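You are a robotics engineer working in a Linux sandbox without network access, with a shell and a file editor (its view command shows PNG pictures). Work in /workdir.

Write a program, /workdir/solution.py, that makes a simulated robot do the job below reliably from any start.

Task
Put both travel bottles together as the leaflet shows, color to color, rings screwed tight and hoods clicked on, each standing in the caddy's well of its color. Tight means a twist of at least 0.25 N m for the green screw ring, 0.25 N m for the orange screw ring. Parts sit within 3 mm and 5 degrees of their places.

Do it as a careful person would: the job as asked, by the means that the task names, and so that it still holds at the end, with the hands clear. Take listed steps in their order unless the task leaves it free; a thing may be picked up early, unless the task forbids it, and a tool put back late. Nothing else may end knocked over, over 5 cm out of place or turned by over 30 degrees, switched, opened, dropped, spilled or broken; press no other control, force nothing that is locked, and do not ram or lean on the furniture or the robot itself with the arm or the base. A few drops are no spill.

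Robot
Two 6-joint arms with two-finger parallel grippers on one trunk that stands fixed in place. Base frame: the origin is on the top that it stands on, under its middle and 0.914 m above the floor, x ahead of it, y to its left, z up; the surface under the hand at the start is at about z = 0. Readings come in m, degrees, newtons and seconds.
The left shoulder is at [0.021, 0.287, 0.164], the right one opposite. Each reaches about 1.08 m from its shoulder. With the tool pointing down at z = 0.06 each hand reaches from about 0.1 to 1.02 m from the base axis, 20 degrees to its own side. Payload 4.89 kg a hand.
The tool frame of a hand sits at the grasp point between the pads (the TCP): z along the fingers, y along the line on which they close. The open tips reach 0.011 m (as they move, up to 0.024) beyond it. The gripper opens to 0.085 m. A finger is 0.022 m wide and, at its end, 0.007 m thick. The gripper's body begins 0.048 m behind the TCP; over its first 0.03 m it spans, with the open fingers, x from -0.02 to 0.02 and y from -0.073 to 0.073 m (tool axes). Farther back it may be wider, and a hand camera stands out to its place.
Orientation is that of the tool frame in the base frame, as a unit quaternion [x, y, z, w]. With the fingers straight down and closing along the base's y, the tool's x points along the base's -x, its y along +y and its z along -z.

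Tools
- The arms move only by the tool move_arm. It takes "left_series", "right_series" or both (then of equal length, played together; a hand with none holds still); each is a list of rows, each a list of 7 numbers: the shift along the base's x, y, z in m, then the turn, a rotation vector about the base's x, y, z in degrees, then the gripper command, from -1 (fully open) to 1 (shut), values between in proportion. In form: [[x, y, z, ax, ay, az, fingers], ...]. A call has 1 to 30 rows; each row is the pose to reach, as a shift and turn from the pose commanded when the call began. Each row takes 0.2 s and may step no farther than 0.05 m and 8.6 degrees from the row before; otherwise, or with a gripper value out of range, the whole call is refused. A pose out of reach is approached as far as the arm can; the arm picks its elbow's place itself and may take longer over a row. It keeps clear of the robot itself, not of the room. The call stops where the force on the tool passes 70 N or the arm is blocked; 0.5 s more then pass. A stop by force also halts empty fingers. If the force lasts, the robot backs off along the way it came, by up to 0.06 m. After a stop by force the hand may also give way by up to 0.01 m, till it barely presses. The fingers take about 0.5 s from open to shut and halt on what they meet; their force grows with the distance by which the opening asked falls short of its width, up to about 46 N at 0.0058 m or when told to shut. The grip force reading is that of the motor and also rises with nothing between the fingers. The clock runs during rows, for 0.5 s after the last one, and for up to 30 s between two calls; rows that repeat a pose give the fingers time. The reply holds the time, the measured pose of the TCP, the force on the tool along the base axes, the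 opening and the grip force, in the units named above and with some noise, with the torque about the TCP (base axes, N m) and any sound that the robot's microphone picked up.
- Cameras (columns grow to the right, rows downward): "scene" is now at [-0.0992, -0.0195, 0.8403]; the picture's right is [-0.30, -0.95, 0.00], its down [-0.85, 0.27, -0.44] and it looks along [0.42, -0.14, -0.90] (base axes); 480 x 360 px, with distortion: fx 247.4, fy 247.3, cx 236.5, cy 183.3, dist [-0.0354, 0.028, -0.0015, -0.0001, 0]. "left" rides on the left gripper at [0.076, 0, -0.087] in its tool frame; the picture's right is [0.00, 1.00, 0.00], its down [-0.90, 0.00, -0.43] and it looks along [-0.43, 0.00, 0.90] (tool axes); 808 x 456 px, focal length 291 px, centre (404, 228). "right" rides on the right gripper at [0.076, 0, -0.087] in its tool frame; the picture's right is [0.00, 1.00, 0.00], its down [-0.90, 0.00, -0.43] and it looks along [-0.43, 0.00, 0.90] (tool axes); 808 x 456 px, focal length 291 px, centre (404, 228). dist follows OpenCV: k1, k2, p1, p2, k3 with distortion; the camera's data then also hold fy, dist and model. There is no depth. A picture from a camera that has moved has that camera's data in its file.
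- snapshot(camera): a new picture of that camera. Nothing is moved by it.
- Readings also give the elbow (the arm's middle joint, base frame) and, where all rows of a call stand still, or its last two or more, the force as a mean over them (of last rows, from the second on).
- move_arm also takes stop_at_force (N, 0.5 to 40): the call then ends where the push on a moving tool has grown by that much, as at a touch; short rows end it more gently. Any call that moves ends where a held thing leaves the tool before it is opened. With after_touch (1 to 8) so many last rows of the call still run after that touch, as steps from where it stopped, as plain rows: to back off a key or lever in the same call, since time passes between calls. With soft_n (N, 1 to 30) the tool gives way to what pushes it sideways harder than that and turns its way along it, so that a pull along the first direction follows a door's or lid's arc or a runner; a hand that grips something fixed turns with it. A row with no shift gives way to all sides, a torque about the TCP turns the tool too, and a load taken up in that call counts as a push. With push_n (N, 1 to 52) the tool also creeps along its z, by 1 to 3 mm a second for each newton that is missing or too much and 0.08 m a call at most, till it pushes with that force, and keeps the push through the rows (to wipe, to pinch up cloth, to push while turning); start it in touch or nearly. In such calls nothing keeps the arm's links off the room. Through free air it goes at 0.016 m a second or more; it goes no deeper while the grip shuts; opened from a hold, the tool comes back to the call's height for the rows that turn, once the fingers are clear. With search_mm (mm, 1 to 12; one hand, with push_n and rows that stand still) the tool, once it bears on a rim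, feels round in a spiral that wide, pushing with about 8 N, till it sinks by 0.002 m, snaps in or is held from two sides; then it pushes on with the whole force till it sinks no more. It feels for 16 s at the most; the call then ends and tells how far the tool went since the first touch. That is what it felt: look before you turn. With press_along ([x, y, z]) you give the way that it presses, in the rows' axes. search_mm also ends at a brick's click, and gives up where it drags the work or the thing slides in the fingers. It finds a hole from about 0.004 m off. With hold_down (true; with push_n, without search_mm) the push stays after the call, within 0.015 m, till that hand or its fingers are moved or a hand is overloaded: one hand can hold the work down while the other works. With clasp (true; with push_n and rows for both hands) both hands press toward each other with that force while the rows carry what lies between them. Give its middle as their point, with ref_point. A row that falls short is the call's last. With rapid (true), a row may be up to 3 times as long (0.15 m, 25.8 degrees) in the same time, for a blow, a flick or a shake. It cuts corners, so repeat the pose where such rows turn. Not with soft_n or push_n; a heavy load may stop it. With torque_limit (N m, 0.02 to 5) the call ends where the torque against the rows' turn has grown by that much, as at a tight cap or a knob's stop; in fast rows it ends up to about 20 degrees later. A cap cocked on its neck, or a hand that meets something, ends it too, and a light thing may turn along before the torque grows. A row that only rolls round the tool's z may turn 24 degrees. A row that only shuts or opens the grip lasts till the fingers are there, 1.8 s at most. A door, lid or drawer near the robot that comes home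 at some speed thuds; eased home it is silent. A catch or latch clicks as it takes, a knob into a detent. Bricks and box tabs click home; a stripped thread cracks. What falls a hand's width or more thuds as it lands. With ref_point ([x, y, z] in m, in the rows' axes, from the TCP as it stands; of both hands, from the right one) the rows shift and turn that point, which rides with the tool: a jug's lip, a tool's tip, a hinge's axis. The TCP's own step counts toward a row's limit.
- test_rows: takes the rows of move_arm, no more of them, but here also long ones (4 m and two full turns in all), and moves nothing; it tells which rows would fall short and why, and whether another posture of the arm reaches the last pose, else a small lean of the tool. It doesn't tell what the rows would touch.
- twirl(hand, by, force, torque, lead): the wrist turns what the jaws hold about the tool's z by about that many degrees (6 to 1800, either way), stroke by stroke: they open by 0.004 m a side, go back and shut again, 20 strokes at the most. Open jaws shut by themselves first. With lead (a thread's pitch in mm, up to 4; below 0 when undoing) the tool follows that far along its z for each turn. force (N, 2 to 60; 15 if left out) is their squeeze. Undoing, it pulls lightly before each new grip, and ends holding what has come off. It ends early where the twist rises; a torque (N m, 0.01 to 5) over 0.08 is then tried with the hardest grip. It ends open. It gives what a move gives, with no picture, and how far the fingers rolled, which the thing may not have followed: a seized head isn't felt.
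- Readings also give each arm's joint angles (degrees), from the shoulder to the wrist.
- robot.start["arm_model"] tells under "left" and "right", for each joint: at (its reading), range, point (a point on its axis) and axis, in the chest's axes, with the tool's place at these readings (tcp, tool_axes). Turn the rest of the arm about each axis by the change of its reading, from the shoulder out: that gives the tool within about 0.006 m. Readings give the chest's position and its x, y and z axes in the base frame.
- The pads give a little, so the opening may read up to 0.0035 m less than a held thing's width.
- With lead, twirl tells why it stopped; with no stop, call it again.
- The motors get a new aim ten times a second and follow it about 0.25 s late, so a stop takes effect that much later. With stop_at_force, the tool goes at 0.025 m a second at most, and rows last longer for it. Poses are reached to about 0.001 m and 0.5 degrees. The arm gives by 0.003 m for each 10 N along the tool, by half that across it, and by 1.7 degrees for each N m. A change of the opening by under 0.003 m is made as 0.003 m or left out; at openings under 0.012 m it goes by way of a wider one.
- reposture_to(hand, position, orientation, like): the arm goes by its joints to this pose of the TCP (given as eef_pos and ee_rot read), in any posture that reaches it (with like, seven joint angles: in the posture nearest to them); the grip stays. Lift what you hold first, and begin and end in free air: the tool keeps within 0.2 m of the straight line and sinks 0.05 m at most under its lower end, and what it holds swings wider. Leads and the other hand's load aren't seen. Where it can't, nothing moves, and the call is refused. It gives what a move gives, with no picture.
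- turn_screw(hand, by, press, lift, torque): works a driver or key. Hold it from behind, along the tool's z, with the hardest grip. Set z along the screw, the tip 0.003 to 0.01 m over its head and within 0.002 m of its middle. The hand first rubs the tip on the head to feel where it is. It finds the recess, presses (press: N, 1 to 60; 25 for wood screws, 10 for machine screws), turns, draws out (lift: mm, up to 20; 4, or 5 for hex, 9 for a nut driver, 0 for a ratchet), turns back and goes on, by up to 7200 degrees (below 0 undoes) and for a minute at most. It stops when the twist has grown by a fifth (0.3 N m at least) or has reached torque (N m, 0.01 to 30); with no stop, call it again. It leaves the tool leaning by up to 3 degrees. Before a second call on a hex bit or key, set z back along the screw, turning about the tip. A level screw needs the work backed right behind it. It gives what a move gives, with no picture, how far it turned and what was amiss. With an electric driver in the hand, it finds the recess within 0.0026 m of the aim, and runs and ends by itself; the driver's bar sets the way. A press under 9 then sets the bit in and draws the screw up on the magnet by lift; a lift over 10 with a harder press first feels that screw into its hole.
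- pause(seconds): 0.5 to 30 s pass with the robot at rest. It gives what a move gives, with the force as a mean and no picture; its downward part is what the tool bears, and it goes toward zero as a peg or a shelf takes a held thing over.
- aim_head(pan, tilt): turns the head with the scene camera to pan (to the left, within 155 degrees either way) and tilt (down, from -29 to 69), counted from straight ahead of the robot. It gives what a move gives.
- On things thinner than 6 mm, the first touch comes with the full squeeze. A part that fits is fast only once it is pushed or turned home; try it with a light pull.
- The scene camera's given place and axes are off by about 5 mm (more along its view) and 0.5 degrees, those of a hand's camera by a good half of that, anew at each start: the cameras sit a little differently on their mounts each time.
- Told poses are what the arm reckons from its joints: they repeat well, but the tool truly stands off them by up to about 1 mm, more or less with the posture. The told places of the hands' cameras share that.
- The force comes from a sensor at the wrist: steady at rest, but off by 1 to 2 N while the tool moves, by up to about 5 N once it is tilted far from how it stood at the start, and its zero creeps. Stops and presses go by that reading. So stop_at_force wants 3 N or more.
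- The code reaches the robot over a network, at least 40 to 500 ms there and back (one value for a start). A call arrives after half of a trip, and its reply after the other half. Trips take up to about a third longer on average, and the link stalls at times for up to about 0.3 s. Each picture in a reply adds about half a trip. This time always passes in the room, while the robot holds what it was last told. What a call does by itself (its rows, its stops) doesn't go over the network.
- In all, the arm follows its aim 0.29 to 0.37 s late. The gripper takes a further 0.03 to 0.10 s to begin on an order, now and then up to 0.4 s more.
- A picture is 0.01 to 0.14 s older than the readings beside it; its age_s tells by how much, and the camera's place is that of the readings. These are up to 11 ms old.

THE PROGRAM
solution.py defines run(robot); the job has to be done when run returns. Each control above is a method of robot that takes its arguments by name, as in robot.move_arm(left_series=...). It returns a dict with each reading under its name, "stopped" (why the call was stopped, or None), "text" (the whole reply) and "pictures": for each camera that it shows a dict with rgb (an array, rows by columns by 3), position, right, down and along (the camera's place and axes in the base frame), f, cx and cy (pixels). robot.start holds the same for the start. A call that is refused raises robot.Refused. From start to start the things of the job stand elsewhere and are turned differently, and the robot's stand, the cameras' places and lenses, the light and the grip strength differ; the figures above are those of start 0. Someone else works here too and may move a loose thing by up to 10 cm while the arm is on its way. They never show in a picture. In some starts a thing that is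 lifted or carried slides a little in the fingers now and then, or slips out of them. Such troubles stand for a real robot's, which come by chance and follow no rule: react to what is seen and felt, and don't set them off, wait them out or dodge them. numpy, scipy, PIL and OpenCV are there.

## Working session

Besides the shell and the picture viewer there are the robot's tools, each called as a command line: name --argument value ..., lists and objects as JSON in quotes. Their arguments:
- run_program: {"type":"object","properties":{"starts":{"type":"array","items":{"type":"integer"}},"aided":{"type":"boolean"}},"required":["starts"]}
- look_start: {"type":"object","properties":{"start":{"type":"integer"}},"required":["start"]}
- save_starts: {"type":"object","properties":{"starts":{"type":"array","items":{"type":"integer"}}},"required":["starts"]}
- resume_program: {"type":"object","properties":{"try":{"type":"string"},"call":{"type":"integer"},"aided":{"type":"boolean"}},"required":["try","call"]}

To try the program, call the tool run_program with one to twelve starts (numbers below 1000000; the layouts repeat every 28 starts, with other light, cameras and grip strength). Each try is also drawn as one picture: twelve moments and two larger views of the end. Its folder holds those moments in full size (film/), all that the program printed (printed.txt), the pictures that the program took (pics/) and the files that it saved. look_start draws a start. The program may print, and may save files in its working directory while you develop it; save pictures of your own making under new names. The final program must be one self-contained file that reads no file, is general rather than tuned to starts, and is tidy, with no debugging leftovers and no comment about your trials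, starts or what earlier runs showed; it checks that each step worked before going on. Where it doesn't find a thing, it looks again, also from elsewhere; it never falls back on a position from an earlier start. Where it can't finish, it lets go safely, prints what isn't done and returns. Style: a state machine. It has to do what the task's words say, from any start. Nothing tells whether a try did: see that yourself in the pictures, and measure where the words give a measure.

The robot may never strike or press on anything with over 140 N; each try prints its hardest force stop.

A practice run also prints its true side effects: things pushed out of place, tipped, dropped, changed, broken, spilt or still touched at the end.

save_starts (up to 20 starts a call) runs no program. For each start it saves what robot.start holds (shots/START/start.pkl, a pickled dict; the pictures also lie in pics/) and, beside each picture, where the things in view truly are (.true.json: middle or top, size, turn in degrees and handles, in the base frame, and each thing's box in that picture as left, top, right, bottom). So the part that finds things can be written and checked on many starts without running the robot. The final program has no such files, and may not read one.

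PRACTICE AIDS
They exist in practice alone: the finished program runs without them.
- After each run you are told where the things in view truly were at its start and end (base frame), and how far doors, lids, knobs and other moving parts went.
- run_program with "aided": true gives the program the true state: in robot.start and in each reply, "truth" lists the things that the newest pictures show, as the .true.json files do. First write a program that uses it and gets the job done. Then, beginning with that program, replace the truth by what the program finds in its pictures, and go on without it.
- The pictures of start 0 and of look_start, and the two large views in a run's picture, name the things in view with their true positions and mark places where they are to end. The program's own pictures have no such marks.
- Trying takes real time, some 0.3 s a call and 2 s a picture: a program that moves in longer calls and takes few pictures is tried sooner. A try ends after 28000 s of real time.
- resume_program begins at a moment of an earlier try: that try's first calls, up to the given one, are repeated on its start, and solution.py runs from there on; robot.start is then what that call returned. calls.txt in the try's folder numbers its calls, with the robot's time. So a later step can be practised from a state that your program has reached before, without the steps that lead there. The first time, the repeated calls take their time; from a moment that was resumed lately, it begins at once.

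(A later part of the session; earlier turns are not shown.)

```bash
cd /workdir && cat dev/src/15_parts.py dev/src/20_picture.py dev/src/25_map.py dev/src/32_carve.py
```

```text
# ---------------------------------------------------------------- the parts

@dataclass(eq=False)
class Shape:
    """A solid of revolution. Profiles list (radius, height) in mm from its foot up."""
    name: str
    pieces: list            # profiles of the convex pieces that show the part's colour
    bore: list = None       # the two ends of the passage through it
    radius: float = 0.0
    height: float = 0.0
    seat: float = 0.0       # height of its foot over the counter once it is put in its place
    rests: tuple = (0,)     # tilts of the axis at which it can lie on the counter
    balls: list = None      # radius and height of balls that fill it
    glass: "Shape" = None   # the transparent body under the colour

    @property
    def body(self):
        return (self.glass or self).pieces


WELL = Shape("well", [[(40, 4.5), (41, 36)]], bore=[(28.5, 6), (28.8, 36)], radius=0.045, height=0.038)
GLASS = Shape("glass", [[(27.5, 0), (27.5, 79), (20.5, 90)], [(20.5, 90), (20.5, 105)]], height=0.105)
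BOTTLE = Shape("bottle", [[(27.5, 41.7), (27.5, 71.7)]], radius=0.0275, height=0.105, seat=0.006,
               rests=(0, 90), balls=[(32, 17), (30, 50), (30, 83)], glass=GLASS)
VENT = Shape("vent", [[(3.2, 0.5), (3.7, 52)], [(13.8, 50), (20.5, 59), (20.5, 59.7)], [(6, 60), (5.4, 72.3)]],
             radius=0.0205, height=0.073, seat=0.053, rests=(0, 79, 143),
             balls=[(7, 5), (7, 18), (7, 32), (21, 60)])
TEAT = Shape("teat", [[(20.5, 1.2), (20.5, 2.2)], [(16.5, 2.5), (15.2, 14), (12.6, 19), (6.3, 26)],
                      [(5.7, 26), (6, 35.7), (3.9, 40)]],
             radius=0.0205, height=0.040, seat=0.113, rests=(0, 113), balls=[(21, 6), (12, 28)])
RING = Shape("ring", [[(28.2, 0), (28.2, 5.6)], [(25.5, 5), (24.4, 19)]], bore=[(22.2, 0.7), (16.1, 19)],
             radius=0.0285, height=0.019, seat=0.104, rests=(0, 104, 180), balls=[(30, 9)])
HOOD = Shape("hood", [[(29.2, 0), (29, 28), (27.2, 38.6), (25, 44), (20.4, 52.4), (17, 55.8)]],
             radius=0.0295, height=0.056, seat=0.104, rests=(0, 90, 180), balls=[(32, 13), (29, 30)])
LEAFLET = (BOTTLE, VENT, TEAT, RING, HOOD)
COLOURS = ("green", "orange")


def circles(profile):
    """Points round each circle of a profile, in m."""
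    angles = np.linspace(0, 2 * np.pi, 48, endpoint=False)
    radius, height = np.array(profile, float).T[..., None] / 1000
    return np.stack([radius * np.cos(angles), radius * np.sin(angles), height + 0 * angles], axis=-1)


@dataclass(eq=False)
class Thing:
    shape: Shape
    colour: str
    pose: np.ndarray = None     # of its foot, with z along its axis; None until it is seen

    def __str__(self):
        return f"{self.colour} {self.shape.name}"

    @property
    def centre(self):
        return transform(self.pose, UP * self.shape.height / 2)

    @property
    def tilt(self):
        return degrees_between(self.pose[:3, 2], UP)

    def distance(self, points):
        """Distance of points from the cylinder that encloses the thing."""
        offset = points - self.centre
        along = offset @ self.pose[:3, 2]
        across = np.sqrt(np.maximum((offset ** 2).sum(-1) - along ** 2, 0)) - self.shape.radius
        along = np.abs(along) - self.shape.height / 2
        return np.hypot(np.maximum(along, 0), np.maximum(across, 0)) + np.minimum(np.maximum(along, across), 0)


def resting(shape, place, tilt=0, heading=0):
    """The pose of a part that lies on the counter with its centre over a place."""
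    pose = spun(heading) @ make_pose(turn=(0, np.radians(tilt), 0))
    lowest = transform(pose, circles(sum(shape.body, [])))[..., 2].min()
    middle = transform(pose, UP * shape.height / 2)
    return shifted(pose, [place[0] - middle[0], place[1] - middle[1], -lowest if tilt else 0])


def upright(place, height):
    return make_pose((place[0], place[1], height))


# ---------------------------------------------------------------- pictures

COUNTER_COLOUR = np.array([140.0, 116.0, 90.0])


@dataclass
class Camera:
    """What the survey has taught about a hand camera."""
    mount: np.ndarray = field(default_factory=make_pose)
    gain: np.ndarray = field(default_factory=lambda: np.ones(3))


def draw(canvas, polygon, value):
    cv2.fillConvexPoly(canvas, np.round(np.clip(polygon, -4000, 4000) * 16).astype(np.int32), value, shift=4)


def hull(pixels):
    """Indices of the corners of the convex hull, clockwise in the picture."""
    return cv2.convexHull(pixels.astype(np.float32), returnPoints=False).ravel()


class Picture:
    """A hand camera's picture, with the robot's own outline in it."""

    def __init__(self, hand, shot, body, camera):
        self.hand, self.camera = hand, camera
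        self.rgb = np.asarray(shot["rgb"])
        self.size = self.rgb.shape[1::-1]
        self.lens = np.array([[shot["f"], 0, shot["cx"] - 0.5],
                              [0, shot["f"], shot["cy"] - 0.5], [0, 0, 1]])
        self.told = make_pose(shot["position"])
        axes = np.column_stack([shot["right"], shot["down"], shot["along"]])
        self.told[:3, :3] = Rotation.from_matrix(axes).as_matrix()
        self.tool = body.pose(hand)
        self.opening = body.width(hand)
        self.robot = np.vstack([TRUNK, body.balls(OTHER[hand]), body.balls(hand)[:np.argmax(links("wrist1"))]])

    @property
    def pose(self):
        return self.told @ self.camera.mount

    def develop(self):
        """Balances the colours, and works out where the parts' colours and the robot show."""
        gain = self.camera.gain
        self.colours = np.minimum(self.rgb * gain, 255 * gain.min()).astype(np.float32)
        smooth = cv2.GaussianBlur(self.colours, (0, 0), 0.7)
        light = smooth.max(2)
        red, green, blue = (smooth / (np.minimum(light, 125)[..., None] + 10)).transpose(2, 0, 1)
        tint = np.maximum(np.abs(red - blue), 1.3 * np.abs(2 * green - red - blue))
        tones = {"green": (np.minimum(green - red, green - blue) - 0.08) / 0.22,
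                 "orange": np.minimum((red - green - 0.25) / 0.15, (red - blue - 0.5) / 0.27),
                 "blue": np.minimum((blue - red - 0.15) / 0.25, (blue - green) / 0.1),
                 "grey": np.minimum((0.31 - tint) / 0.16, (light - 38) / 16)}
        self.tones = {name: np.clip(tone, -1, 1) for name, tone in tones.items()}
        self.robot_depth = np.full(self.rgb.shape[:2], 9.0, np.float32)
        pixels, depths = self.project(self.robot[:, :3])
        rim = circles([(1000, 0)])[0, ::3]
        for k in np.argsort(-depths):
            if depths[k] > 1.5 * self.robot[k, 3]:
                facing = Rotation.align_vectors([self.robot[k, :3] - self.pose[:3, 3]], [UP])[0]
                edge = self.robot[k, :3] + facing.apply(rim) * (self.robot[k, 3] + 0.004)
                draw(self.robot_depth, self.project(edge)[0], depths[k])
        pad, tip = self.opening / 2, finger_reach(self.opening)
        blocks = [(0.012, [(y, z) for y in (pad - 0.0015, pad + 0.009) for z in (tip - 0.001, tip - 0.04)]),
                  (0.016, [(pad - 0.002, tip - 0.036), (pad + 0.02, tip - 0.034), (0.7 * pad + 0.048, -0.05),
                           (0.01, -0.062), (0.07, -0.07)]),
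                  (0.018, [(0.0, -0.054), (0.03, -0.052), (0.0, -0.07), (0.03, -0.07)])]
        for (half, corners), side in itertools.product(blocks, (1, -1)):
            points = np.array([(x, side * y, z) for y, z in corners for x in (-half, half)])
            pixels = self.project(transform(self.tool, points))[0]
            draw(self.robot_depth, pixels[hull(pixels)], 0.0)
        return self

    def project(self, points):
        """Pixels and depths of points."""
        pose = self.pose
        seen = (points - pose[:3, 3]) @ pose[:3, :3] @ self.lens.T
        return seen[..., :2] / np.maximum(seen[..., 2:], 1e-4), seen[..., 2]

    def cast(self, pixels, height=0.0):
        """Where the rays through pixels meet a level plane."""
        pose = self.pose
        rays = ((pixels - self.lens[:2, 2]) / self.lens[0, 0]) @ pose[:3, :2].T + pose[:3, 2]
        return pose[:3, 3] + rays * (height - pose[2, 3]) / np.minimum(rays[..., 2:], -1e-3)

    def sample(self, image, pixels):
        """The image's values at pixels; zero outside it."""
        flat = np.clip(pixels, -9, 9999).astype(np.float32).reshape(-1, pixels.shape[-2], 2)
        values = cv2.remap(image, flat, None, cv2.INTER_LINEAR)
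        return values.reshape(pixels.shape[:-1] + image.shape[2:])

    def plane(self, height, cell):
        """The homography from the cells of a level grid to pixels."""
        to_camera = np.linalg.inv(self.pose)[:3]
        grid = np.array([[0, cell, GRID_ORIGIN[0]], [cell, 0, GRID_ORIGIN[1]], [0, 0, height], [0, 0, 1]])
        return self.lens @ to_camera @ grid

    def depths(self, height, cell):
        """How far in front of the camera the cells of a level grid lie."""
        rows, columns = (np.arange(round(n * CELL / cell), dtype=np.float32) for n in GRID_SIZE[:2])
        per_column, per_row, first = self.plane(height, cell)[2].astype(np.float32)
        return np.add.outer(per_row * rows, per_column * columns) + first

    def flatten(self, image, height, cell):
        """The image as it falls on a level grid; rows run along x, columns along y."""
        depths = self.depths(height, cell)
        flat = cv2.warpPerspective(image, self.plane(height, cell), depths.shape[::-1],
                                   flags=cv2.INTER_LINEAR | cv2.WARP_INVERSE_MAP)
        flat[depths < 0.02] = 0
        return flat


# ---------------------------------------------------------------- calibration and the map

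GRAIN = 0.002


def grain(picture):
    """The counter's fine texture as seen from above, evened out in contrast."""
    grey = cv2.cvtColor(picture.rgb, cv2.COLOR_RGB2GRAY).astype(np.float32)
    flat = np.log(picture.flatten(grey, 0.0, GRAIN) + 20)
    detail = cv2.GaussianBlur(flat, (0, 0), 0.8) - cv2.GaussianBlur(flat, (0, 0), 2.5)
    detail /= np.sqrt(cv2.GaussianBlur(detail ** 2, (0, 0), 3) + 0.008 ** 2)
    inside = np.zeros(grey.shape, np.float32)
    inside[4:-4, 4:-4] = 1
    return np.tanh(detail) * picture.flatten(inside, 0.0, GRAIN)


def likeness(a, b, spread):
    """Local correlation of two textures."""
    def mean(image):
        return cv2.GaussianBlur(image, (0, 0), spread)
    return mean(a * b) / np.sqrt((mean(a * a) + 0.03) * (mean(b * b) + 0.03))


def apart(pictures):
    """Index pairs of pictures that were taken from different places."""
    return [(i, j) for i, j in itertools.combinations(range(len(pictures)), 2)
            if np.linalg.norm(pictures[i].told[:3, 3] - pictures[j].told[:3, 3]) > 0.08]


# Edges of an open finger's pad that the camera sees against the background (tool frame).
PAD_EDGES = np.array([((0.011, 0.0440, 0.0080), (0.011, 0.0475, 0.0080)),
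                      ((0.007, 0.0414, 0.0080), (-0.006, 0.0414, 0.0080)),
                      ((-0.0097, 0.0422, 0.003), (-0.0097, 0.0422, -0.013))])


def pad_marks(pictures):
    """For each pad edge: its middle, and a pixel and the normal of the line that it is seen on."""
    grey = np.mean([picture.rgb for picture in pictures], axis=(0, 3)).astype(np.float32)
    picture, steps, marks = pictures[-1], np.arange(-10, 10, 0.1), []
    for side in ([1, 1, 1], [1, -1, 1]):
        inner = picture.project(transform(picture.tool, np.array([0.002, 0.045, -0.005]) * side))[0]
        for ends in PAD_EDGES * side:
            points = transform(picture.tool, np.linspace(*ends, 7))
            pixels = picture.project(points)[0]
            normal = unit(pixels[-1] - pixels[0])[::-1] * [-1, 1]
            normal *= np.sign(normal @ (pixels[0] - inner))
            across = picture.sample(grey, pixels[:, None] + steps[:, None] * normal).mean(0)
            step = steps[ndimage.gaussian_filter1d(across, 8, order=1).argmax()]
            marks.append((picture, points[3], pixels[3] + step * normal, normal))
    return marks


def calibrate(pictures, cameras):
    """Corrects the cameras' mounts by the counter's texture and by the open fingers' pads."""
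    marks = []
    for levels in (1, 0):
        textures = [(128 + 120 * grain(picture)).astype(np.uint8) for picture in pictures]
        spots = np.mgrid[10:textures[0].shape[1] - 10:22, 10:textures[0].shape[0] - 10:22]
        spots = spots.reshape(2, -1).T.astype(np.float32)
        lively = [cv2.blur(cv2.absdiff(t, 128), (21, 21))[tuple(spots.astype(int).T[::-1])] > 50
                  for t in textures]
        matches = []
        for i, j in apart(pictures):
            here = spots[lively[i] & lively[j]]
            if len(here) < 10:
                continue
            there, found, error = cv2.calcOpticalFlowPyrLK(
                textures[i], textures[j], here, None, winSize=(21, 21), maxLevel=levels)
            good = (found[:, 0] > 0) & (error[:, 0] < 36) & (np.abs(there - here).max(1) < 8)
            if good.sum() >= 5:
                matches.append([(k, cv2.perspectiveTransform(
                    cells[good][None].astype(float), pictures[k].plane(0.0, GRAIN))[0])
                    for k, cells in ((i, here), (j, there))])
        if sum(len(match[0][1]) for match in matches) < 200:
            raise Trouble("the counter shows too little texture to calibrate the cameras")

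        def misfit(values):
            for hand, v in zip(HANDS, values.reshape(2, 6)):
                cameras[hand].mount = make_pose(v[:3] / 1000, v[3:] / 500)
            counter = [(pictures[i].cast(a) - pictures[j].cast(b))[:, :2].ravel()
                       for (i, a), (j, b) in matches]
            pads = [(picture.project(point)[0] - pixel) @ normal for picture, point, pixel, normal in marks]
            return np.concatenate([1000 * np.concatenate(counter), np.repeat(pads, 400), 0.1 * values])

        misfit(least_squares(misfit, np.zeros(12), loss="soft_l1").x)
        marks = [mark for hand in HANDS for mark in pad_marks([p for p in pictures if p.hand == hand])]


def bare_counter(pictures):
    """For each picture, the cells in which it sees the same texture as two others do."""
    textures = [grain(picture) for picture in pictures]
    votes = np.zeros((len(pictures), *textures[0].shape), np.uint8)
    for i, j in apart(pictures):
        alike = likeness(textures[i], textures[j], 3.0) > 0.62
        votes[[i, j]] += alike
    disc = cv2.getStructuringElement(cv2.MORPH_ELLIPSE, (7, 7))
    return [cv2.morphologyEx((vote >= 2).astype(np.uint8), cv2.MORPH_OPEN, disc) for vote in votes]


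def balance(pictures, counter, cameras):
    """Sets each camera's gain by the colour in which it sees the counter."""
    for hand in HANDS:
        seen = [picture.flatten(picture.rgb, 0.0, GRAIN)[bare > 0]
                for picture, bare in zip(pictures, counter) if picture.hand == hand]
        cameras[hand].gain = COUNTER_COLOUR / np.median(np.vstack(seen), axis=0)


def carve(pictures, counter, things):
    """The cells up to CEILING that no picture looks through, to the counter or to a known thing."""
    layers = int(CEILING / CELL)
    free, hidden = np.zeros((2, *GRID_SIZE[:2], layers), np.uint8)
    for picture, bare in zip(pictures, counter):
        sight = 9.0 * cv2.warpPerspective(bare, picture.plane(0.0, GRAIN), picture.size).astype(np.float32)
        sight[picture.cast(np.dstack(np.meshgrid(*map(np.arange, picture.size))))[..., 0] < GRID_ORIGIN[0]] = 0
        for thing in things:
            view = Silhouette(picture, thing, thing.pose, things)
            if view.usable and view.overlap() > 0.65:
                wider = 1000 * thing.shape.radius + 7
                _, pixels = view.polygon(thing.pose, [(wider, -3), (wider, 1000 * thing.shape.height + 3)])
                patch = np.zeros_like(sight)
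                draw(patch, pixels, view.depth + thing.shape.radius)
                sight = np.maximum(sight, patch)
        sight[picture.robot_depth == 0] = 0
        for layer in range(layers):
            depths = picture.depths(layer * CELL, CELL)
            through = (picture.flatten(sight, layer * CELL, CELL) > np.abs(depths)).astype(np.uint8)
            # Higher up, a sheet thinner than a cell must not slip between the cells.
            free[..., layer] += cv2.erode(through, None) if layer * CELL > 0.08 else through
            hidden[..., layer] += picture.flatten(picture.robot_depth, layer * CELL, CELL) > 8
    solid = np.zeros(GRID_SIZE, bool)
    solid[..., :layers] = (free == 0) & (hidden >= 2)
    cells = np.argwhere(solid)
    points = GRID_ORIGIN + CELL * cells
    explained = points[:, 0] < 0.12
    for hand in HANDS:
        explained |= np.linalg.norm((points - SHOULDER * MIRROR[hand])[:, :2], axis=1) < 0.09
    for thing in things:
        explained |= thing.distance(points) < 0.008
    solid[tuple(cells[explained].T)] = False
    solid = ndimage.binary_opening(solid, np.ones((2, 2, 2)))

    # Whatever is there stands on the counter and overhangs its foot only so far.
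    seen = np.argwhere(np.max(counter, axis=0))[::7, ::-1] * GRAIN / CELL
    top = np.zeros(GRID_SIZE[:2], np.uint8)
    draw(top, seen[hull(seen)], 1)
    feet = solid[..., 1] & solid[..., 4] & ndimage.binary_erosion(top, iterations=5)
    overhang = 0.015 + 0.5 * CELL * np.arange(GRID_SIZE[2])
    solid &= ndimage.distance_transform_edt(~feet, CELL)[..., None] < overhang
    lumps = ndimage.label(solid)[0]
    return solid & np.isin(lumps, lumps[..., :5])
```

```bash
cd /workdir && cat dev/src/40_plan.py dev/src/45_grasp.py
```

```text
# ---------------------------------------------------------------- clear ways

ROOMY = 0.025           # the gap to obstacles that is kept wherever there is room for it
SHUNNED = 15            # degrees round a posture at which an arm came to grief
# Added to the map's distances: the lower links keep out of the mapped area by themselves,
# and the outer ones keep further off because the map may miss thin corners.
MAP_SLACK = np.select([links("foot", "shoulder", "upper"), links("hand")], [1.0, 0.0], -0.015)


def joint_line(a, b):
    return np.linspace(a, b, int(np.abs(b - a).max() / 1.5) + 2)


def load_balls(shape, in_hand):
    """Balls (x, y, z, radius) in the tool frame that fill a held part."""
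    radii, heights = np.array(shape.balls).T / 1000
    return np.column_stack([transform(in_hand, heights[:, None] * UP), radii])


class Planner:
    """Finds clear ways for one arm while the other stands still."""

    def __init__(self, body, scene):
        self.body, self.scene = body, scene
        self.random = np.random.default_rng(0)
        self.shunned = []       # pairs of a hand and a posture

    def allowed(self, hand, joints):
        near = [np.abs(joints - posture).max(1) < SHUNNED for side, posture in self.shunned if side == hand]
        return ~np.any(near, axis=0)

    def gaps(self, hand, joints, openings, other_arm, load=None, beside=()):
        """Per posture, the room to spare from the robot and the counter, and the gap to all else."""
        spare, gaps = [robot_gap(hand, joints, other_arm)], []
        for opening in openings:
            centres, radii = arm_balls(hand, joints, opening)
            spare.append(10 * (centres[..., 2] - radii - 0.008 * (radii > 0.006))[:, ~links("foot")].min(1))
            room = self.scene.gaps(centres, radii, MAP_SLACK, beside, links("hand"))
            gaps.append((room + (ROOMY - 0.012) * links("shoulder"))[:, ~links("foot")].min(1))
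        if load is not None:
            points, own = carried(forward(hand, joints), load[:, :3]), ~links("hand", "wrist3")
            robot = np.vstack([TRUNK, other_arm])
            gaps += [self.scene.gaps(points, load[:, 3], 0.0, beside, True).min(1),
                     ball_gaps(points, load[:, 3], robot[:, :3], robot[:, 3]).min(1),
                     ball_gaps(points, load[:, 3], centres[:, own], radii[own]).min(1)]
        return np.min(spare, axis=0), np.min(gaps, axis=0)

    def route(self, hand, start, goal, opening, other_arm, load=None):
        """The postures at the corners of a clear way from start to goal, or None."""
        ends = np.array([start, goal])
        end_spare, end_gap = self.gaps(hand, ends, [opening], other_arm, load)
        if not (end_spare[1] > -0.003 and end_gap[1] > 0):
            return None
        end_poses = forward(hand, ends)

        def clear(joints):
            spare, gap = self.gaps(hand, joints, [opening], other_arm, load)
            poses = forward(hand, joints)
            away = np.linalg.norm(poses[:, None, :3, 3] - end_poses[:, :3, 3], axis=2)
            roomy = gap >= np.minimum((end_gap + 0.25 * away).min(1), ROOMY) - 0.003
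            safe = spare >= np.minimum((end_spare + 0.05 * away).min(1), 0.008) - 0.002
            high = poses[:, 2, 3] > min(end_poses[:, 2, 3].min(), 0.16) - 0.02
            return roomy & safe & high & (self.allowed(hand, joints) | (away.min(1) < 0.05))

        def link(a, b):
            return clear(joint_line(a, b)).all()

        return self.over_the_top(hand, ends, link) or self.roundabout(ends, clear, link)

    @staticmethod
    def over_the_top(hand, ends, link):
        """The direct way, or the lowest one that rises, crosses and comes down."""
        poses = forward(hand, ends)
        for height in (0, *np.arange(poses[:, 2, 3].min() + 0.03, 0.5, 0.04)):
            rise = np.maximum(height - poses[:, 2, 3], 0)
            raised = inverse(hand, shifted(poses, rise[:, None] * UP))
            stops = [ends[0], *raised[rise > 0], ends[1]]
            if not np.isnan(stops).any() and all(link(a, b) for a, b in zip(stops, stops[1:])):
                return stops
        return None

    def roundabout(self, ends, clear, link):
        """Grows a random tree from each end until they meet, then cuts the corners."""
        trees = [[[end]] for end in ends]
        low = np.maximum(ends.min(0) - 45, JOINT_MIN)
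        high = np.minimum(ends.max(0) + 45, JOINT_MAX)
        for turn in range(500):
            target = self.random.uniform(low, high)
            tips = []
            for side in (turn % 2, 1 - turn % 2):
                branch = min(trees[side], key=lambda way: np.abs(way[-1] - target).sum())
                line = joint_line(branch[-1], target)
                free = clear(line)
                reached = len(line) if free.all() else int(np.argmin(free))
                if reached < 4 and not free.all():
                    break
                target = line[reached - 1]
                trees[side].append(branch + [target])
                tips.append(target)
            if len(tips) == 2 and np.allclose(*tips):
                stops = trees[0][-1] + trees[1][-1][-2::-1]
                short, at = [stops[0]], 0
                while at < len(stops) - 1:
                    at = next(k for k in range(len(stops) - 1, at, -1)
                              if k == at + 1 or link(stops[at], stops[k]))
                    short.append(stops[at])
                return short
        return None

    def travel(self, hand, goal):
        """Takes an arm, with what it holds, to a posture; tells whether there was a way."""
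        body, scene = self.body, self.scene
        if np.abs(body.joints(hand) - goal).max() < 1:
            return True
        load = load_balls(scene.held.shape, scene.in_hand) if scene.holder == hand else None
        opening = max(body.width(hand), body.asked[hand])
        stops = self.route(hand, body.joints(hand), goal, opening, body.balls(OTHER[hand]), load)
        for a, b in zip(stops or [], (stops or [])[1:]):
            try:
                if not body.follow(hand, forward(hand, joint_line(a, b))[1:], 0.045 if load is None else 0.035):
                    raise Trouble(f"the {hand} arm was stopped on its way: {body.reading['stopped']}")
            except Trouble:
                if load is None or body.gripping(hand):
                    self.shunned.append((hand, body.joints(hand) + (b - a) * SHUNNED / np.abs(b - a).max()))
                raise
        return stops is not None


# ---------------------------------------------------------------- grasps

@dataclass(frozen=True)
class Grip:
    low: float              # how near the finger tips come to the part's lower end
    width: float            # what the opening reads on the part
    squeeze: float          # opening asked for in the grip
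    wide: float             # opening on the way in
    flipped: bool = False   # for a part that lies foot up


GRIPS = {BOTTLE: Grip(0.0550, 0.0545, 0.0500, 0.080),
         VENT: Grip(0.0635, 0.0125, 0.0080, 0.036),
         TEAT: Grip(0.0055, 0.0275, 0.0270, 0.060),
         RING: Grip(0.0064, 0.0495, 0.0460, 0.078),
         HOOD: Grip(0.0080, 0.0550, 0.0520, 0.082)}
FLIPPED_GRIPS = {BOTTLE: Grip(0.040, 0.0545, 0.050, 0.080, True),
                 VENT: Grip(0.036, 0.0065, 0.002, 0.030, True),
                 RING: Grip(0.005, 0.0550, 0.051, 0.080, True),
                 HOOD: Grip(0.030, 0.0550, 0.052, 0.082, True)}
HOVER = 0.08
PAD_HALF = 0.011
LOOSE_ON_RING = 0.066
# Between -75 and -15 degrees the camera would look straight down a part's axis.
LEANS = (-90, -75, -15, 0, 15, 30, 45, 60, 75, 90)
HEADINGS = np.array([spun(degrees) for degrees in range(0, 360, 10)])
PARK = np.array([-18.0, 10, 72, 44, 102, -14])
PARK_PANS = (-18, -50, -85, 20, 55)
FREE_SPOTS = np.mgrid[0.26:0.5:0.03, -0.39:0.4:0.03, 0.04:0.05].reshape(3, -1).T


def grasp_pose(shape, grip, lean):
    """The tool's pose in the frame of a part that it holds at a lean from the part's axis."""
    side = np.sign(lean) or 1
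    pose = tool_pose((0, 0, 0), 0, lean)
    corner = transform(pose, np.array([side * PAD_HALF, 0, finger_reach(grip.width)]))
    pose = shifted(pose, np.array([-side * PAD_HALF * (1 - abs(lean) / 45), 0, grip.low]) - corner)
    return make_pose(UP * shape.height, (np.pi, 0, 0)) @ pose if grip.flipped else pose


def all_round(pose, centre):
    """A pose, turned to every heading about the upright through a point."""
    return shifted(HEADINGS @ shifted(pose, -centre), centre)


def parked(pan):
    return np.r_[pan, PARK[1:]]


@dataclass
class Dock:
    """A pose of the tool at a thing, and the straight way out of there."""
    pose: np.ndarray
    way_out: np.ndarray
    hover: np.ndarray       # the joint angles at the end of that way
    cost: float


@dataclass
class Transfer:
    thing: Thing
    grip: Grip
    hand: str
    park: np.ndarray        # where the other arm waits
    pick: Dock
    cost: float
    tries: int              # at seating the thing, before it is set down for a new grasp


class GraspPlanner(Planner):
    """Chooses arms, grasps and headings that keep clear of everything."""

    def docks(self, hand, poses, ways_out, openings, other_arm, beside, load=None):
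        """Those of the tool's poses that can be reached and left, the roomiest first."""
        ways_out = np.broadcast_to(ways_out, (len(poses), 3))
        left, least, last = np.arange(len(poses)), np.ones(len(poses)), None
        for share in (0, 0.25, 0.5, 0.75, 1):
            joints = inverse(hand, shifted(poses[left], share * ways_out[left]))
            good = np.abs(joints - (joints if last is None else last)).max(1) < 25
            left, joints = left[good], joints[good]
            if not len(left):
                return []
            spare, gap = self.gaps(hand, joints, openings, other_arm, load if share else None, beside)
            least[left] = np.min([least[left], gap, np.where(spare > 0, spare + 0.012, 0)], axis=0)
            good = (least[left] > 0.003) & (self.allowed(hand, joints) | (share < 1))
            left, last = left[good], joints[good]
        costs = 6 * (1 - np.minimum(least[left] / ROOMY, 1)) ** 2
        docks = [Dock(poses[k], ways_out[k], hover, cost) for k, hover, cost in zip(left, last, costs)]
        return sorted(docks, key=lambda dock: dock.cost)

    def pick_docks(self, hand, thing, grip, grasp, other_arm):
        poses = thing.pose @ HEADINGS @ grasp
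        poses = poses[(np.abs(poses[:, 2, 1]) < max(0.1, 1.2 - thing.tilt / 40)) & (poses[:, 2, 2] < 0)]
        load = load_balls(thing.shape, np.linalg.inv(grasp)) - [0, 0, 0, 0.012]
        stack = self.scene.under(thing)
        return [dock for ways_out in ([UP] if stack else [UP, -poses[:, :3, 2]])
                for dock in self.docks(hand, poses, HOVER * ways_out, (grip.wide, grip.width),
                                       other_arm, [thing, *stack], load)]

    def put_docks(self, hand, thing, grip, in_hand, target, other_arm, stack):
        poses = target @ HEADINGS @ np.linalg.inv(in_hand)
        poses = all_round(poses[poses[:, 2, 2].argmin()], transform(target, UP * thing.shape.height / 2))
        return self.docks(hand, poses, HOVER * UP, (grip.wide, grip.width), other_arm, [thing, *stack],
                          load_balls(thing.shape, in_hand))

    def waiting_arms(self, pans):
        """For each working hand, the postures in which the other arm can wait, with its balls."""
        for hand, pan in itertools.product(HANDS, pans):
            if self.gaps(OTHER[hand], parked(pan), [OPEN], standing_arm(hand, PARK))[1] > 0.015:
                yield hand, parked(pan), standing_arm(OTHER[hand], parked(pan))

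    def transfers(self, thing, grip, target, stack, pans):
        """Ways of taking a thing to a target pose, on a stack or on the counter."""
        for (hand, park, other_arm), lean in itertools.product(self.waiting_arms(pans), LEANS):
            grasp = grasp_pose(thing.shape, grip, lean)
            picks = self.pick_docks(hand, thing, grip, grasp, other_arm)
            puts = picks and self.put_docks(hand, thing, grip, np.linalg.inv(grasp), target, other_arm, stack)
            for pick in picks if puts else []:
                tilt = degrees_between(-pick.pose[:3, 2], UP)
                cost = (pick.cost + min(put.cost + np.abs(put.hover - pick.hover).sum() / 400 for put in puts)
                        + (abs(lean) / 40) ** 1.5 + (lean < 0) + (tilt / 40) ** 1.5
                        + np.abs(pick.hover - PARK).sum() / 600 + 0.5 * (park[0] != PARK[0]))
                yield Transfer(thing, grip, hand, park, pick, cost, 2 if stack else 0)

    def best_transfer(self, things, grip, target, stack=()):
        """The best way of taking one of the things to the target, or None."""
        options = []
        for pans in (PARK_PANS[:1], PARK_PANS[1:]):
            options += [option for thing in things for option in self.transfers(thing, grip, target, stack, pans)]
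            if any(option.cost < 3 for option in options):
                break
        for option in sorted(options, key=lambda option: option.cost)[:8]:
            if self.route(option.hand, PARK, option.pick.hover, grip.wide, standing_arm(OTHER[option.hand], option.park)):
                return option
        return None

    def free_places(self, thing):
        """Poses in which a thing can be set down with room all round, the most useful first."""
        room = self.scene.gaps(FREE_SPOTS, 0.0, beside=[thing], skip=True)
        merit = np.minimum(room, 0.15) - 0.05 * np.linalg.norm(FREE_SPOTS - thing.centre, axis=1)
        spots = []
        for spot in FREE_SPOTS[np.argsort(-merit)]:
            if len(spots) < 3 and all(np.linalg.norm(spot - other) > 0.15 for other in spots):
                spots.append(spot)
        # A vent stands only in its rack.
        tilts = [tilt for tilt in thing.shape.rests if tilt or thing.shape is not VENT]
        return [resting(thing.shape, spot, tilt) for tilt in tilts for spot in spots]

    def best_detour(self, thing):
        """The best way of taking a thing to where it is easier to grasp, or None."""
        for target, grips in itertools.product(self.free_places(thing), (GRIPS, FLIPPED_GRIPS)):
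            if thing.shape in grips and (transfer := self.best_transfer([thing], grips[thing.shape], target)):
                return transfer
        return None

    def best_strokes(self, ring, stack):
        """The hand, the other's park, the first dock and the sweep for the longest clockwise strokes."""
        poses = all_round(upright(ring.centre, RING.seat) @ grasp_pose(RING, GRIPS[RING], 0), ring.centre)
        options = []
        for hand, park, other_arm in self.waiting_arms(PARK_PANS):
            docks = self.docks(hand, poses, HOVER * UP, [LOOSE_ON_RING], other_arm, stack)
            docks.sort(key=lambda dock: dock.hover[5] * MIRROR[hand][1])
            for first, last in itertools.combinations(range(len(docks)), 2):
                sweep = abs(docks[last].hover[5] - docks[first].hover[5])
                if sweep < 10 * (last - first) + 5 and sweep < 176:
                    cost = (max(dock.cost for dock in docks[first:last + 1]) + 200 / sweep + 0.5 * (park[0] != PARK[0])
                            + np.abs(self.body.joints(hand) - docks[first].hover).sum() / 900)
                    options.append((cost, hand, park, docks[first], sweep))
        return self.cheapest(options, f"no hand has room to turn the {ring}")

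    def best_press(self, hood, stack):
        """The hand, the other's park and the dock for pressing on a hood's top."""
        poses = all_round(tool_pose((*hood.centre[:2], HOOD.seat + HOOD.height + finger_reach(0)), 0), hood.centre)
        options = [(dock.cost + 0.5 * (park[0] != PARK[0]) + np.abs(self.body.joints(hand) - dock.hover).sum() / 300,
                    hand, park, dock) for hand, park, other_arm in self.waiting_arms(PARK_PANS)
                   for dock in self.docks(hand, poses, 0.04 * UP, [OPEN], other_arm, stack)]
        return self.cheapest(options, f"no hand has room to press the {hood}")

    def cheapest(self, options, complaint):
        if not options:
            self.shunned.clear()
            raise Trouble(complaint)
        return min(options, key=lambda option: option[0])[1:]
```

```bash
cd /workdir && cat dev/src/50_job.py
```

```text
# ---------------------------------------------------------------- the job

# Survey views of the right hand: the camera's place, its heading and how far it looks ahead.
NEAR_VIEWS = (((0.46, -0.46, 0.50), 0, -15), ((0.60, -0.15, 0.48), 0, -5), ((0.29, 0.02, 0.47), 20, -10),
              ((0.33, -0.22, 0.45), 90, 0), ((0.18, -0.15, 0.45), 0, 30), ((0.36, -0.30, 0.45), -70, 5))
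FAR_VIEWS = (((0.30, -0.64, 0.46), 70, 20), ((0.74, -0.25, 0.46), 150, 30))
TOUCH = 6.0             # N
TIGHT = 0.40            # N m, well over the 0.25 that is asked for
THREAD = 540            # degrees by which a ring turns until it is tight
SCREWED_DOWN = 0.098    # height of a tight ring's foot
PATIENCE = 10           # setbacks in a row
MOST_STATES = 400


def view_posture(hand, place, heading, ahead):
    pose = tool_pose((0, 0, 0), heading * MIRROR[hand][1], ahead + np.degrees(np.arcsin(CAMERA_MOUNT[0, 2])))
    return inverse(hand, shifted(pose, place * MIRROR[hand] - (pose @ CAMERA_MOUNT)[:3, 3]))[0]


class Job:
    """The state machine. Each state is a method that returns the next state."""

    def __init__(self, robot):
        self.body = Body(robot)
        self.scene = Scene(self.body)
        self.planner = GraspPlanner(self.body, self.scene)
        self.surveyed = False
        self.inspected = False
        self.fastened = set()
        self.turned = Counter()     # degrees by which each ring has been screwed on
        self.stack = None           # the stack that is being worked on
        self.transfer = None        # the part that is being moved, and how
        self.hand = HANDS[0]        # the working hand,
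        self.dock = None            # where it is headed,
        self.way_back = None        # and where it is in free air again
        self.setbacks = 0           # since the last step that worked

    def run(self, state):
        try:
            for _ in range(MOST_STATES):
                try:
                    state = state()
                except Trouble as trouble:
                    print(f"Setback: {trouble}.")
                    self.setbacks += 1
                    state = self.recover
                if state is None or self.setbacks > PATIENCE:
                    break
        finally:
            self.finish()

    def progress(self):
        self.setbacks, self.dock = 0, None
        self.planner.shunned.clear()
        return self.choose

    # ------------------------------------------------------------ small moves

    def go(self, hand, posture):
        if not self.planner.travel(hand, posture):
            raise Trouble(f"there is no clear way for the {hand} arm")

    def take_turn(self, hand, park=PARK):
        """Gives a hand the room by parking the other."""
        if not self.planner.travel(OTHER[hand], park):
            self.go(hand, PARK)
            self.go(OTHER[hand], park)
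        self.hand = hand

    def view(self, hand, views):
        """Pictures from high above; after a setback they are taken from other places."""
        self.take_turn(hand)
        if hand != self.scene.holder:
            self.body.asked[hand] = OPEN
        pictures = []
        for place, heading, ahead in views:
            x, y, turn = min(self.setbacks, 3) * self.planner.random.uniform(-1, 1, 3) * [0.02, 0.02, 10]
            if self.planner.travel(hand, view_posture(hand, np.add(place, (x, y, 0)), heading + turn, ahead)):
                pictures.append(self.scene.picture(hand))
        if not pictures:
            raise Trouble(f"the {hand} hand cannot get a view of the counter")
        return pictures

    def creep(self, goal, step=0.005):
        """Moves the working hand slowly; tells whether it met nothing."""
        return self.body.slide(self.hand, goal, step=step, stop_at_force=TOUCH)

    def back_out(self):
        if self.way_back is not None and not self.body.slide(self.hand, self.way_back, step=0.015):
            raise Trouble(f"the {self.hand} hand was stopped on its way out: {self.body.reading['stopped']}")
        self.way_back = None

    def let_go(self):
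        grip = self.transfer.grip
        self.scene.release()
        self.body.grip(self.hand, min(grip.width + 0.016, grip.wide))
        self.back_out()

    def check_place(self, thing):
        """Looks where a loose thing lies; tells how far that is from where it was thought to be."""
        before = thing.centre
        if not self.scene.refit(thing, [self.scene.picture(self.hand)]):
            thing.pose = None
            raise Trouble(f"the {thing} is not where it was")
        return np.linalg.norm(thing.centre - before)

    def check_hold(self, picture):
        """Makes sure that the part is still between the fingers, and measures whether it has slid."""
        scene, thing, tool = self.scene, self.scene.held, self.body.pose(self.hand)
        if not self.body.gripping(self.hand):
            raise Trouble(f"the {thing} has slipped out")
        x, y, z = tool[:3, :3].T
        freedom = motions([0.003 * x, 0.001 * y, 0.003 * z], [0.06 * y, 0.005 * x])
        motion, score = scene.match([thing], [picture], freedom, pivot=tool[:3, 3] + 0.01 * z)
        if (score or 0) > SEEN and np.linalg.norm((motion @ thing.pose - thing.pose)[:3, 3]) > 0.0025:
            thing.pose = motion @ thing.pose
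            scene.in_hand = np.linalg.inv(tool) @ thing.pose

    def check_stack(self, picture):
        """Measures where the stack's axis is."""
        if self.scene.align(self.stack, [picture], with_top=True) <= SEEN:
            self.stack[0].pose = None
            raise Trouble(f"the {self.stack[0]} is not where it was")
        return self.stack[0].centre

    # ------------------------------------------------------------ states: looking

    def survey(self):
        """Calibrates the cameras, finds the things and maps the counter."""
        body, scene = self.body, self.scene
        pictures = [scene.picture(hand) for hand in HANDS]
        for hand in HANDS:
            body.slide(hand, shifted(body.pose(hand), UP * (0.38 - body.pose(hand)[2, 3])))
        for hand in HANDS:
            if self.planner.travel(hand, parked(body.joints(hand)[0])):
                pictures.append(scene.picture(hand))
        for hand in sorted(HANDS, key=lambda hand: -body.joints(hand)[0]):
            self.go(hand, PARK)
        for hand in HANDS:
            pictures += self.view(hand, NEAR_VIEWS)
        scene.calibrate(pictures)
        for hand in reversed(HANDS):
            pictures += self.view(hand, FAR_VIEWS)
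        scene.locate(pictures, thorough=True)
        scene.chart(pictures)
        self.surveyed = True
        return self.progress()

    def search(self):
        """Looks over the counter again: with one hand, and with both if that leaves doubts."""
        scene, stuck = self.scene, self.setbacks > 1 and not self.scene.held
        pictures = self.view(OTHER.get(scene.holder, self.hand), NEAR_VIEWS + FAR_VIEWS)
        scene.locate(pictures, thorough=False)
        if scene.missing() or stuck:
            pictures += self.view(OTHER[self.hand], NEAR_VIEWS + FAR_VIEWS)
            scene.locate(pictures, thorough=True)
        if scene.missing():
            raise Trouble("I cannot find the " + " or the ".join(map(str, scene.missing())))
        if stuck:
            scene.chart(pictures)
        return self.choose

    def choose(self):
        """Settles the leaflet's next step."""
        scene, planner = self.scene, self.planner
        if scene.missing():
            return self.search
        if scene.held:
            return self.carry
        for self.stack in scene.stacks.values():
            top = self.stack[-1]
            if top.shape in (RING, HOOD) and top not in self.fastened:
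                return self.screw if top.shape is RING else self.press
        done = min(len(stack) for stack in scene.stacks.values()) - 1
        if done == len(LEAFLET):
            return self.inspect
        shape = LEAFLET[done]
        for self.stack in scene.stacks.values():
            parts = [part for part in scene.loose() if part.shape is shape and due(part, self.stack)]
            self.transfer = planner.best_transfer(parts, GRIPS[shape], upright(self.stack[0].centre, shape.seat), self.stack)
            if self.transfer:
                return self.approach
        for part in (part for part in scene.loose() if part.shape is shape):
            self.transfer = planner.best_detour(part)
            if self.transfer:
                return self.approach
        planner.shunned.clear()
        raise Trouble(f"I find no clear grasp for a {shape.name}")

    # ------------------------------------------------------------ states: moving a part

    def approach(self):
        """Brings the open hand over the part, and looks whether that is still there."""
        transfer, thing = self.transfer, self.transfer.thing
        self.take_turn(transfer.hand, transfer.park)
        self.body.asked[self.hand], self.dock = transfer.grip.wide, transfer.pick
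        self.go(self.hand, self.dock.hover)
        relative = np.linalg.inv(thing.pose) @ self.dock.pose
        if self.check_place(thing) > 0.005:
            return self.choose
        self.dock.pose = thing.pose @ relative
        return self.grasp

    def grasp(self):
        """Goes down round the part, centres on it, grips it and lifts it."""
        body, scene, hand, dock = self.body, self.scene, self.hand, self.dock
        thing, grip = self.transfer.thing, self.transfer.grip
        self.way_back = shifted(dock.pose, dock.way_out)
        body.slide(hand, self.way_back)
        if not self.creep(dock.pose):
            raise Trouble(f"the hand met something on its way to the {thing}")
        relative = np.linalg.inv(thing.pose) @ dock.pose
        self.check_place(thing)
        self.creep(thing.pose @ relative)
        width = body.grip(hand, grip.squeeze)
        if abs(width - grip.width) > 0.004 or not body.gripping(hand):
            raise Trouble(f"the fingers did not get a good grip on the {thing}")
        scene.take(thing, hand)
        self.dock, body.clicks = None, 0
        self.back_out()
        self.check_hold(scene.picture(hand))
        return self.carry

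    def carry(self):
        """Takes the part over its stack or, failing that, over a free spot of the counter."""
        body, scene, planner, transfer = self.body, self.scene, self.planner, self.transfer
        hand, thing = scene.holder, scene.held
        self.take_turn(hand, transfer.park)
        options = [(self.set_down, target, ()) for target in planner.free_places(thing)]
        if transfer.tries and due(thing, self.stack):
            options.insert(0, (self.seat, upright(self.stack[0].centre, thing.shape.seat), self.stack))
        for state, target, stack in options:
            docks = planner.put_docks(hand, thing, transfer.grip, scene.in_hand, target, body.balls(OTHER[hand]), stack)
            docks.sort(key=lambda dock: dock.cost + np.abs(dock.hover - body.joints(hand)).sum() / 300)
            for dock in docks[:4]:
                if planner.travel(hand, dock.hover):
                    self.dock = dock
                    return state
        planner.shunned.clear()
        raise Trouble(f"there is no clear way to carry the {thing}")

    def seat(self):
        """Lines the part up over the stack, lowers it into its place and lets go."""
        body, scene, hand, thing = self.body, self.scene, self.hand, self.scene.held
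        picture = scene.picture(hand)
        self.check_hold(picture)
        target = upright(self.check_stack(picture), thing.shape.seat)
        target[:3, :3] = Rotation.align_vectors([UP], [thing.pose[:3, 2]])[0].as_matrix() @ thing.pose[:3, :3]
        goal = target @ np.linalg.inv(scene.in_hand)
        self.way_back = shifted(goal, HOVER * UP)
        body.slide(hand, self.way_back)
        if self.creep(shifted(goal, 0.006 * UP)):
            self.creep(goal, step=0.002)
        short = body.pose(hand)[2, 3] - goal[2, 3]
        if short > 0.0035:
            self.transfer.tries -= 1
            raise Trouble(f"the {thing} stopped {1000 * short:.0f} mm short of its place")
        self.let_go()
        return self.verify

    def verify(self):
        """Looks whether the part sits in its place."""
        thing, picture = self.transfer.thing, self.scene.picture(self.hand)
        thing.pose = upright(self.stack[0].centre, thing.shape.seat)
        self.scene.align(self.stack, [picture], with_top=True)
        if not self.scene.sits(thing, self.stack[-1], [picture]):
            thing.pose = None
            raise Trouble(f"the {thing} does not sit in its place")
        self.stack.append(thing)
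        return self.progress()

    def set_down(self):
        """Lowers the part until it touches, and lets go."""
        body, scene, hand = self.body, self.scene, self.hand
        outline = transform(body.pose(hand) @ scene.in_hand, circles(sum(scene.held.shape.body, [])))
        self.way_back = body.aim[hand]
        self.creep(shifted(self.way_back, -outline[..., 2].min() * UP), step=0.003)
        self.let_go()
        self.dock = None
        self.setbacks += 1
        return self.choose

    # ------------------------------------------------------------ states: fastening

    def screw(self):
        """Turns the ring down stroke by stroke until it is tight."""
        body, scene, ring = self.body, self.scene, self.stack[-1]
        hand, park, self.dock, sweep = self.planner.best_strokes(ring, self.stack)
        self.take_turn(hand, park)
        body.asked[hand] = LOOSE_ON_RING
        self.go(hand, self.dock.hover)
        grasp = self.dock.pose.copy()
        grasp[:2, 3] = self.check_stack(scene.picture(hand))[:2]
        self.way_back = shifted(grasp, HOVER * UP)
        body.slide(hand, self.way_back)
        for _ in range(int(2 * THREAD / sweep) + 1):
            start = shifted(grasp, -0.005 * np.clip(self.turned[ring] / THREAD, 0, 1) * UP)
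            if not self.creep(start):
                raise Trouble(f"the hand met something on its way to the {ring}")
            if abs(body.grip(hand, 0.04) - GRIPS[RING].width) > 0.005:
                raise Trouble(f"the fingers did not get a good grip on the {ring}")
            angle, tight = self.stroke(ring, sweep)
            if tight and self.turned[ring] < 0.7 * THREAD and self.setbacks < 3:
                self.stroke(ring, -angle)
                raise Trouble(f"the {ring} jammed before it was down")
            body.grip(hand, LOOSE_ON_RING)
            if tight:
                break
            level = shifted(start, UP * (body.aim[hand][2, 3] - start[2, 3]))
            body.follow(hand, [level @ spun(part) for part in np.linspace(angle, 0, 40)])
        else:
            raise Trouble(f"the {ring} does not tighten")
        self.back_out()
        ring.pose = upright(ring.centre, SCREWED_DOWN)
        self.check_stack(scene.picture(hand))
        self.fastened.add(ring)
        return self.progress()

    def stroke(self, ring, sweep):
        """One clockwise turn of the wrist: how far it went, and whether the twist stopped it.

        The hand presses down meanwhile, so that the bottle does not turn along.
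        """
        body, hand = self.body, self.hand
        first = body.joints(hand)[5]
        rows = [(0, 0, 0, 0, 0, -angle) for angle in np.r_[0, 0, np.linspace(0, sweep, int(abs(sweep) / 6.7) + 2)]]
        push = 32 if self.turned[ring] < 1.3 * THREAD else 50
        body.send(hand, rows, push_n=push, torque_limit=TIGHT if sweep > 0 else 2 * TIGHT)
        angle, reason = np.sign(sweep) * abs(body.joints(hand)[5] - first), body.reading["stopped"]
        self.turned[ring] += angle
        self.way_back = shifted(body.pose(hand), HOVER * UP)
        self.ease()
        if reason and "torque" not in reason:
            raise Trouble(f"the turn was stopped: {reason}")
        return angle, bool(reason)

    def ease(self):
        """Takes the push off the working hand."""
        for _ in range(3):
            push = self.body.force(self.hand)[2]
            if push < 4:
                break
            self.body.send(self.hand, [(0, 0, 0.00042 * push, 0, 0, 0)] * 2)

    def press(self):
        """Presses the hood home with the shut fingers, harder and harder until it clicks."""
        body, scene, hood = self.body, self.scene, self.stack[-1]
        hand, park, self.dock = self.planner.best_press(hood, self.stack)
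        self.take_turn(hand, park)
        self.go(hand, self.dock.hover)
        goal = self.dock.pose.copy()
        goal[:2, 3] = self.check_stack(scene.picture(hand))[:2]
        body.grip(hand, 0.0)
        self.way_back = shifted(goal, self.dock.way_out)
        body.slide(hand, shifted(goal, 0.02 * UP))
        touched = not self.creep(shifted(goal, -0.005 * UP), step=0.003)
        for force in (15, 28, 40, 52):
            if touched and not body.clicks:
                body.send(hand, np.zeros((10, 6)), push_n=force)
                self.ease()
        self.back_out()
        body.grip(hand, OPEN)
        if not body.clicks:
            if self.setbacks or not touched:
                self.stack.pop()
            raise Trouble(f"the {hood} does not click")
        self.check_stack(scene.picture(hand))
        self.fastened.add(hood)
        return self.progress()

    # ------------------------------------------------------------ states: endings

    def recover(self):
        """Gets the working hand clear, and looks round again unless it still holds its part."""
        body, scene, hand = self.body, self.scene, self.hand
        if self.dock:
            self.planner.shunned.append((hand, self.dock.hover))
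        if scene.held and not body.gripping(scene.holder):
            scene.release().pose = None
        with suppress(Trouble):
            if hand != scene.holder and body.gripping(hand):
                body.grip(hand, min(body.width(hand) + 0.016, OPEN))
            self.back_out()
        self.dock = self.way_back = None
        if not self.surveyed:
            return self.survey
        return self.choose if scene.held else self.search

    def inspect(self):
        """Takes a last look at both bottles."""
        pictures = self.view(self.hand, NEAR_VIEWS)
        for colour, stack in self.scene.stacks.items():
            if self.scene.align(stack, pictures, with_top=True) < FOUND:
                raise Trouble(f"I cannot see the {colour} bottle in its well")
        self.inspected = True

    def finish(self):
        """Sets down whatever is still held, parks the hands and tells how far the job got."""
        self.recover()
        if self.scene.held:
            self.hand, self.transfer.tries = self.scene.holder, 0
            with suppress(Trouble):
                self.carry()
            with suppress(Trouble):
                self.set_down()
        for hand in (self.hand, OTHER[self.hand]):
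            with suppress(Trouble):
                self.go(hand, PARK)
        if self.inspected:
            print("Both bottles are put together and stand in their wells.")
            return
        for colour, (_, *parts) in self.scene.stacks.items():
            steps = [f"fasten the {part.shape.name}" for part in parts[LEAFLET.index(RING):] if part not in self.fastened]
            steps += [f"put in the {shape.name}" for shape in LEAFLET[len(parts):]]
            print(f"Not done for the {colour} bottle: {', '.join(steps) or 'the last check'}.")


def run(robot):
    job = Job(robot)
    job.run(job.survey)
```

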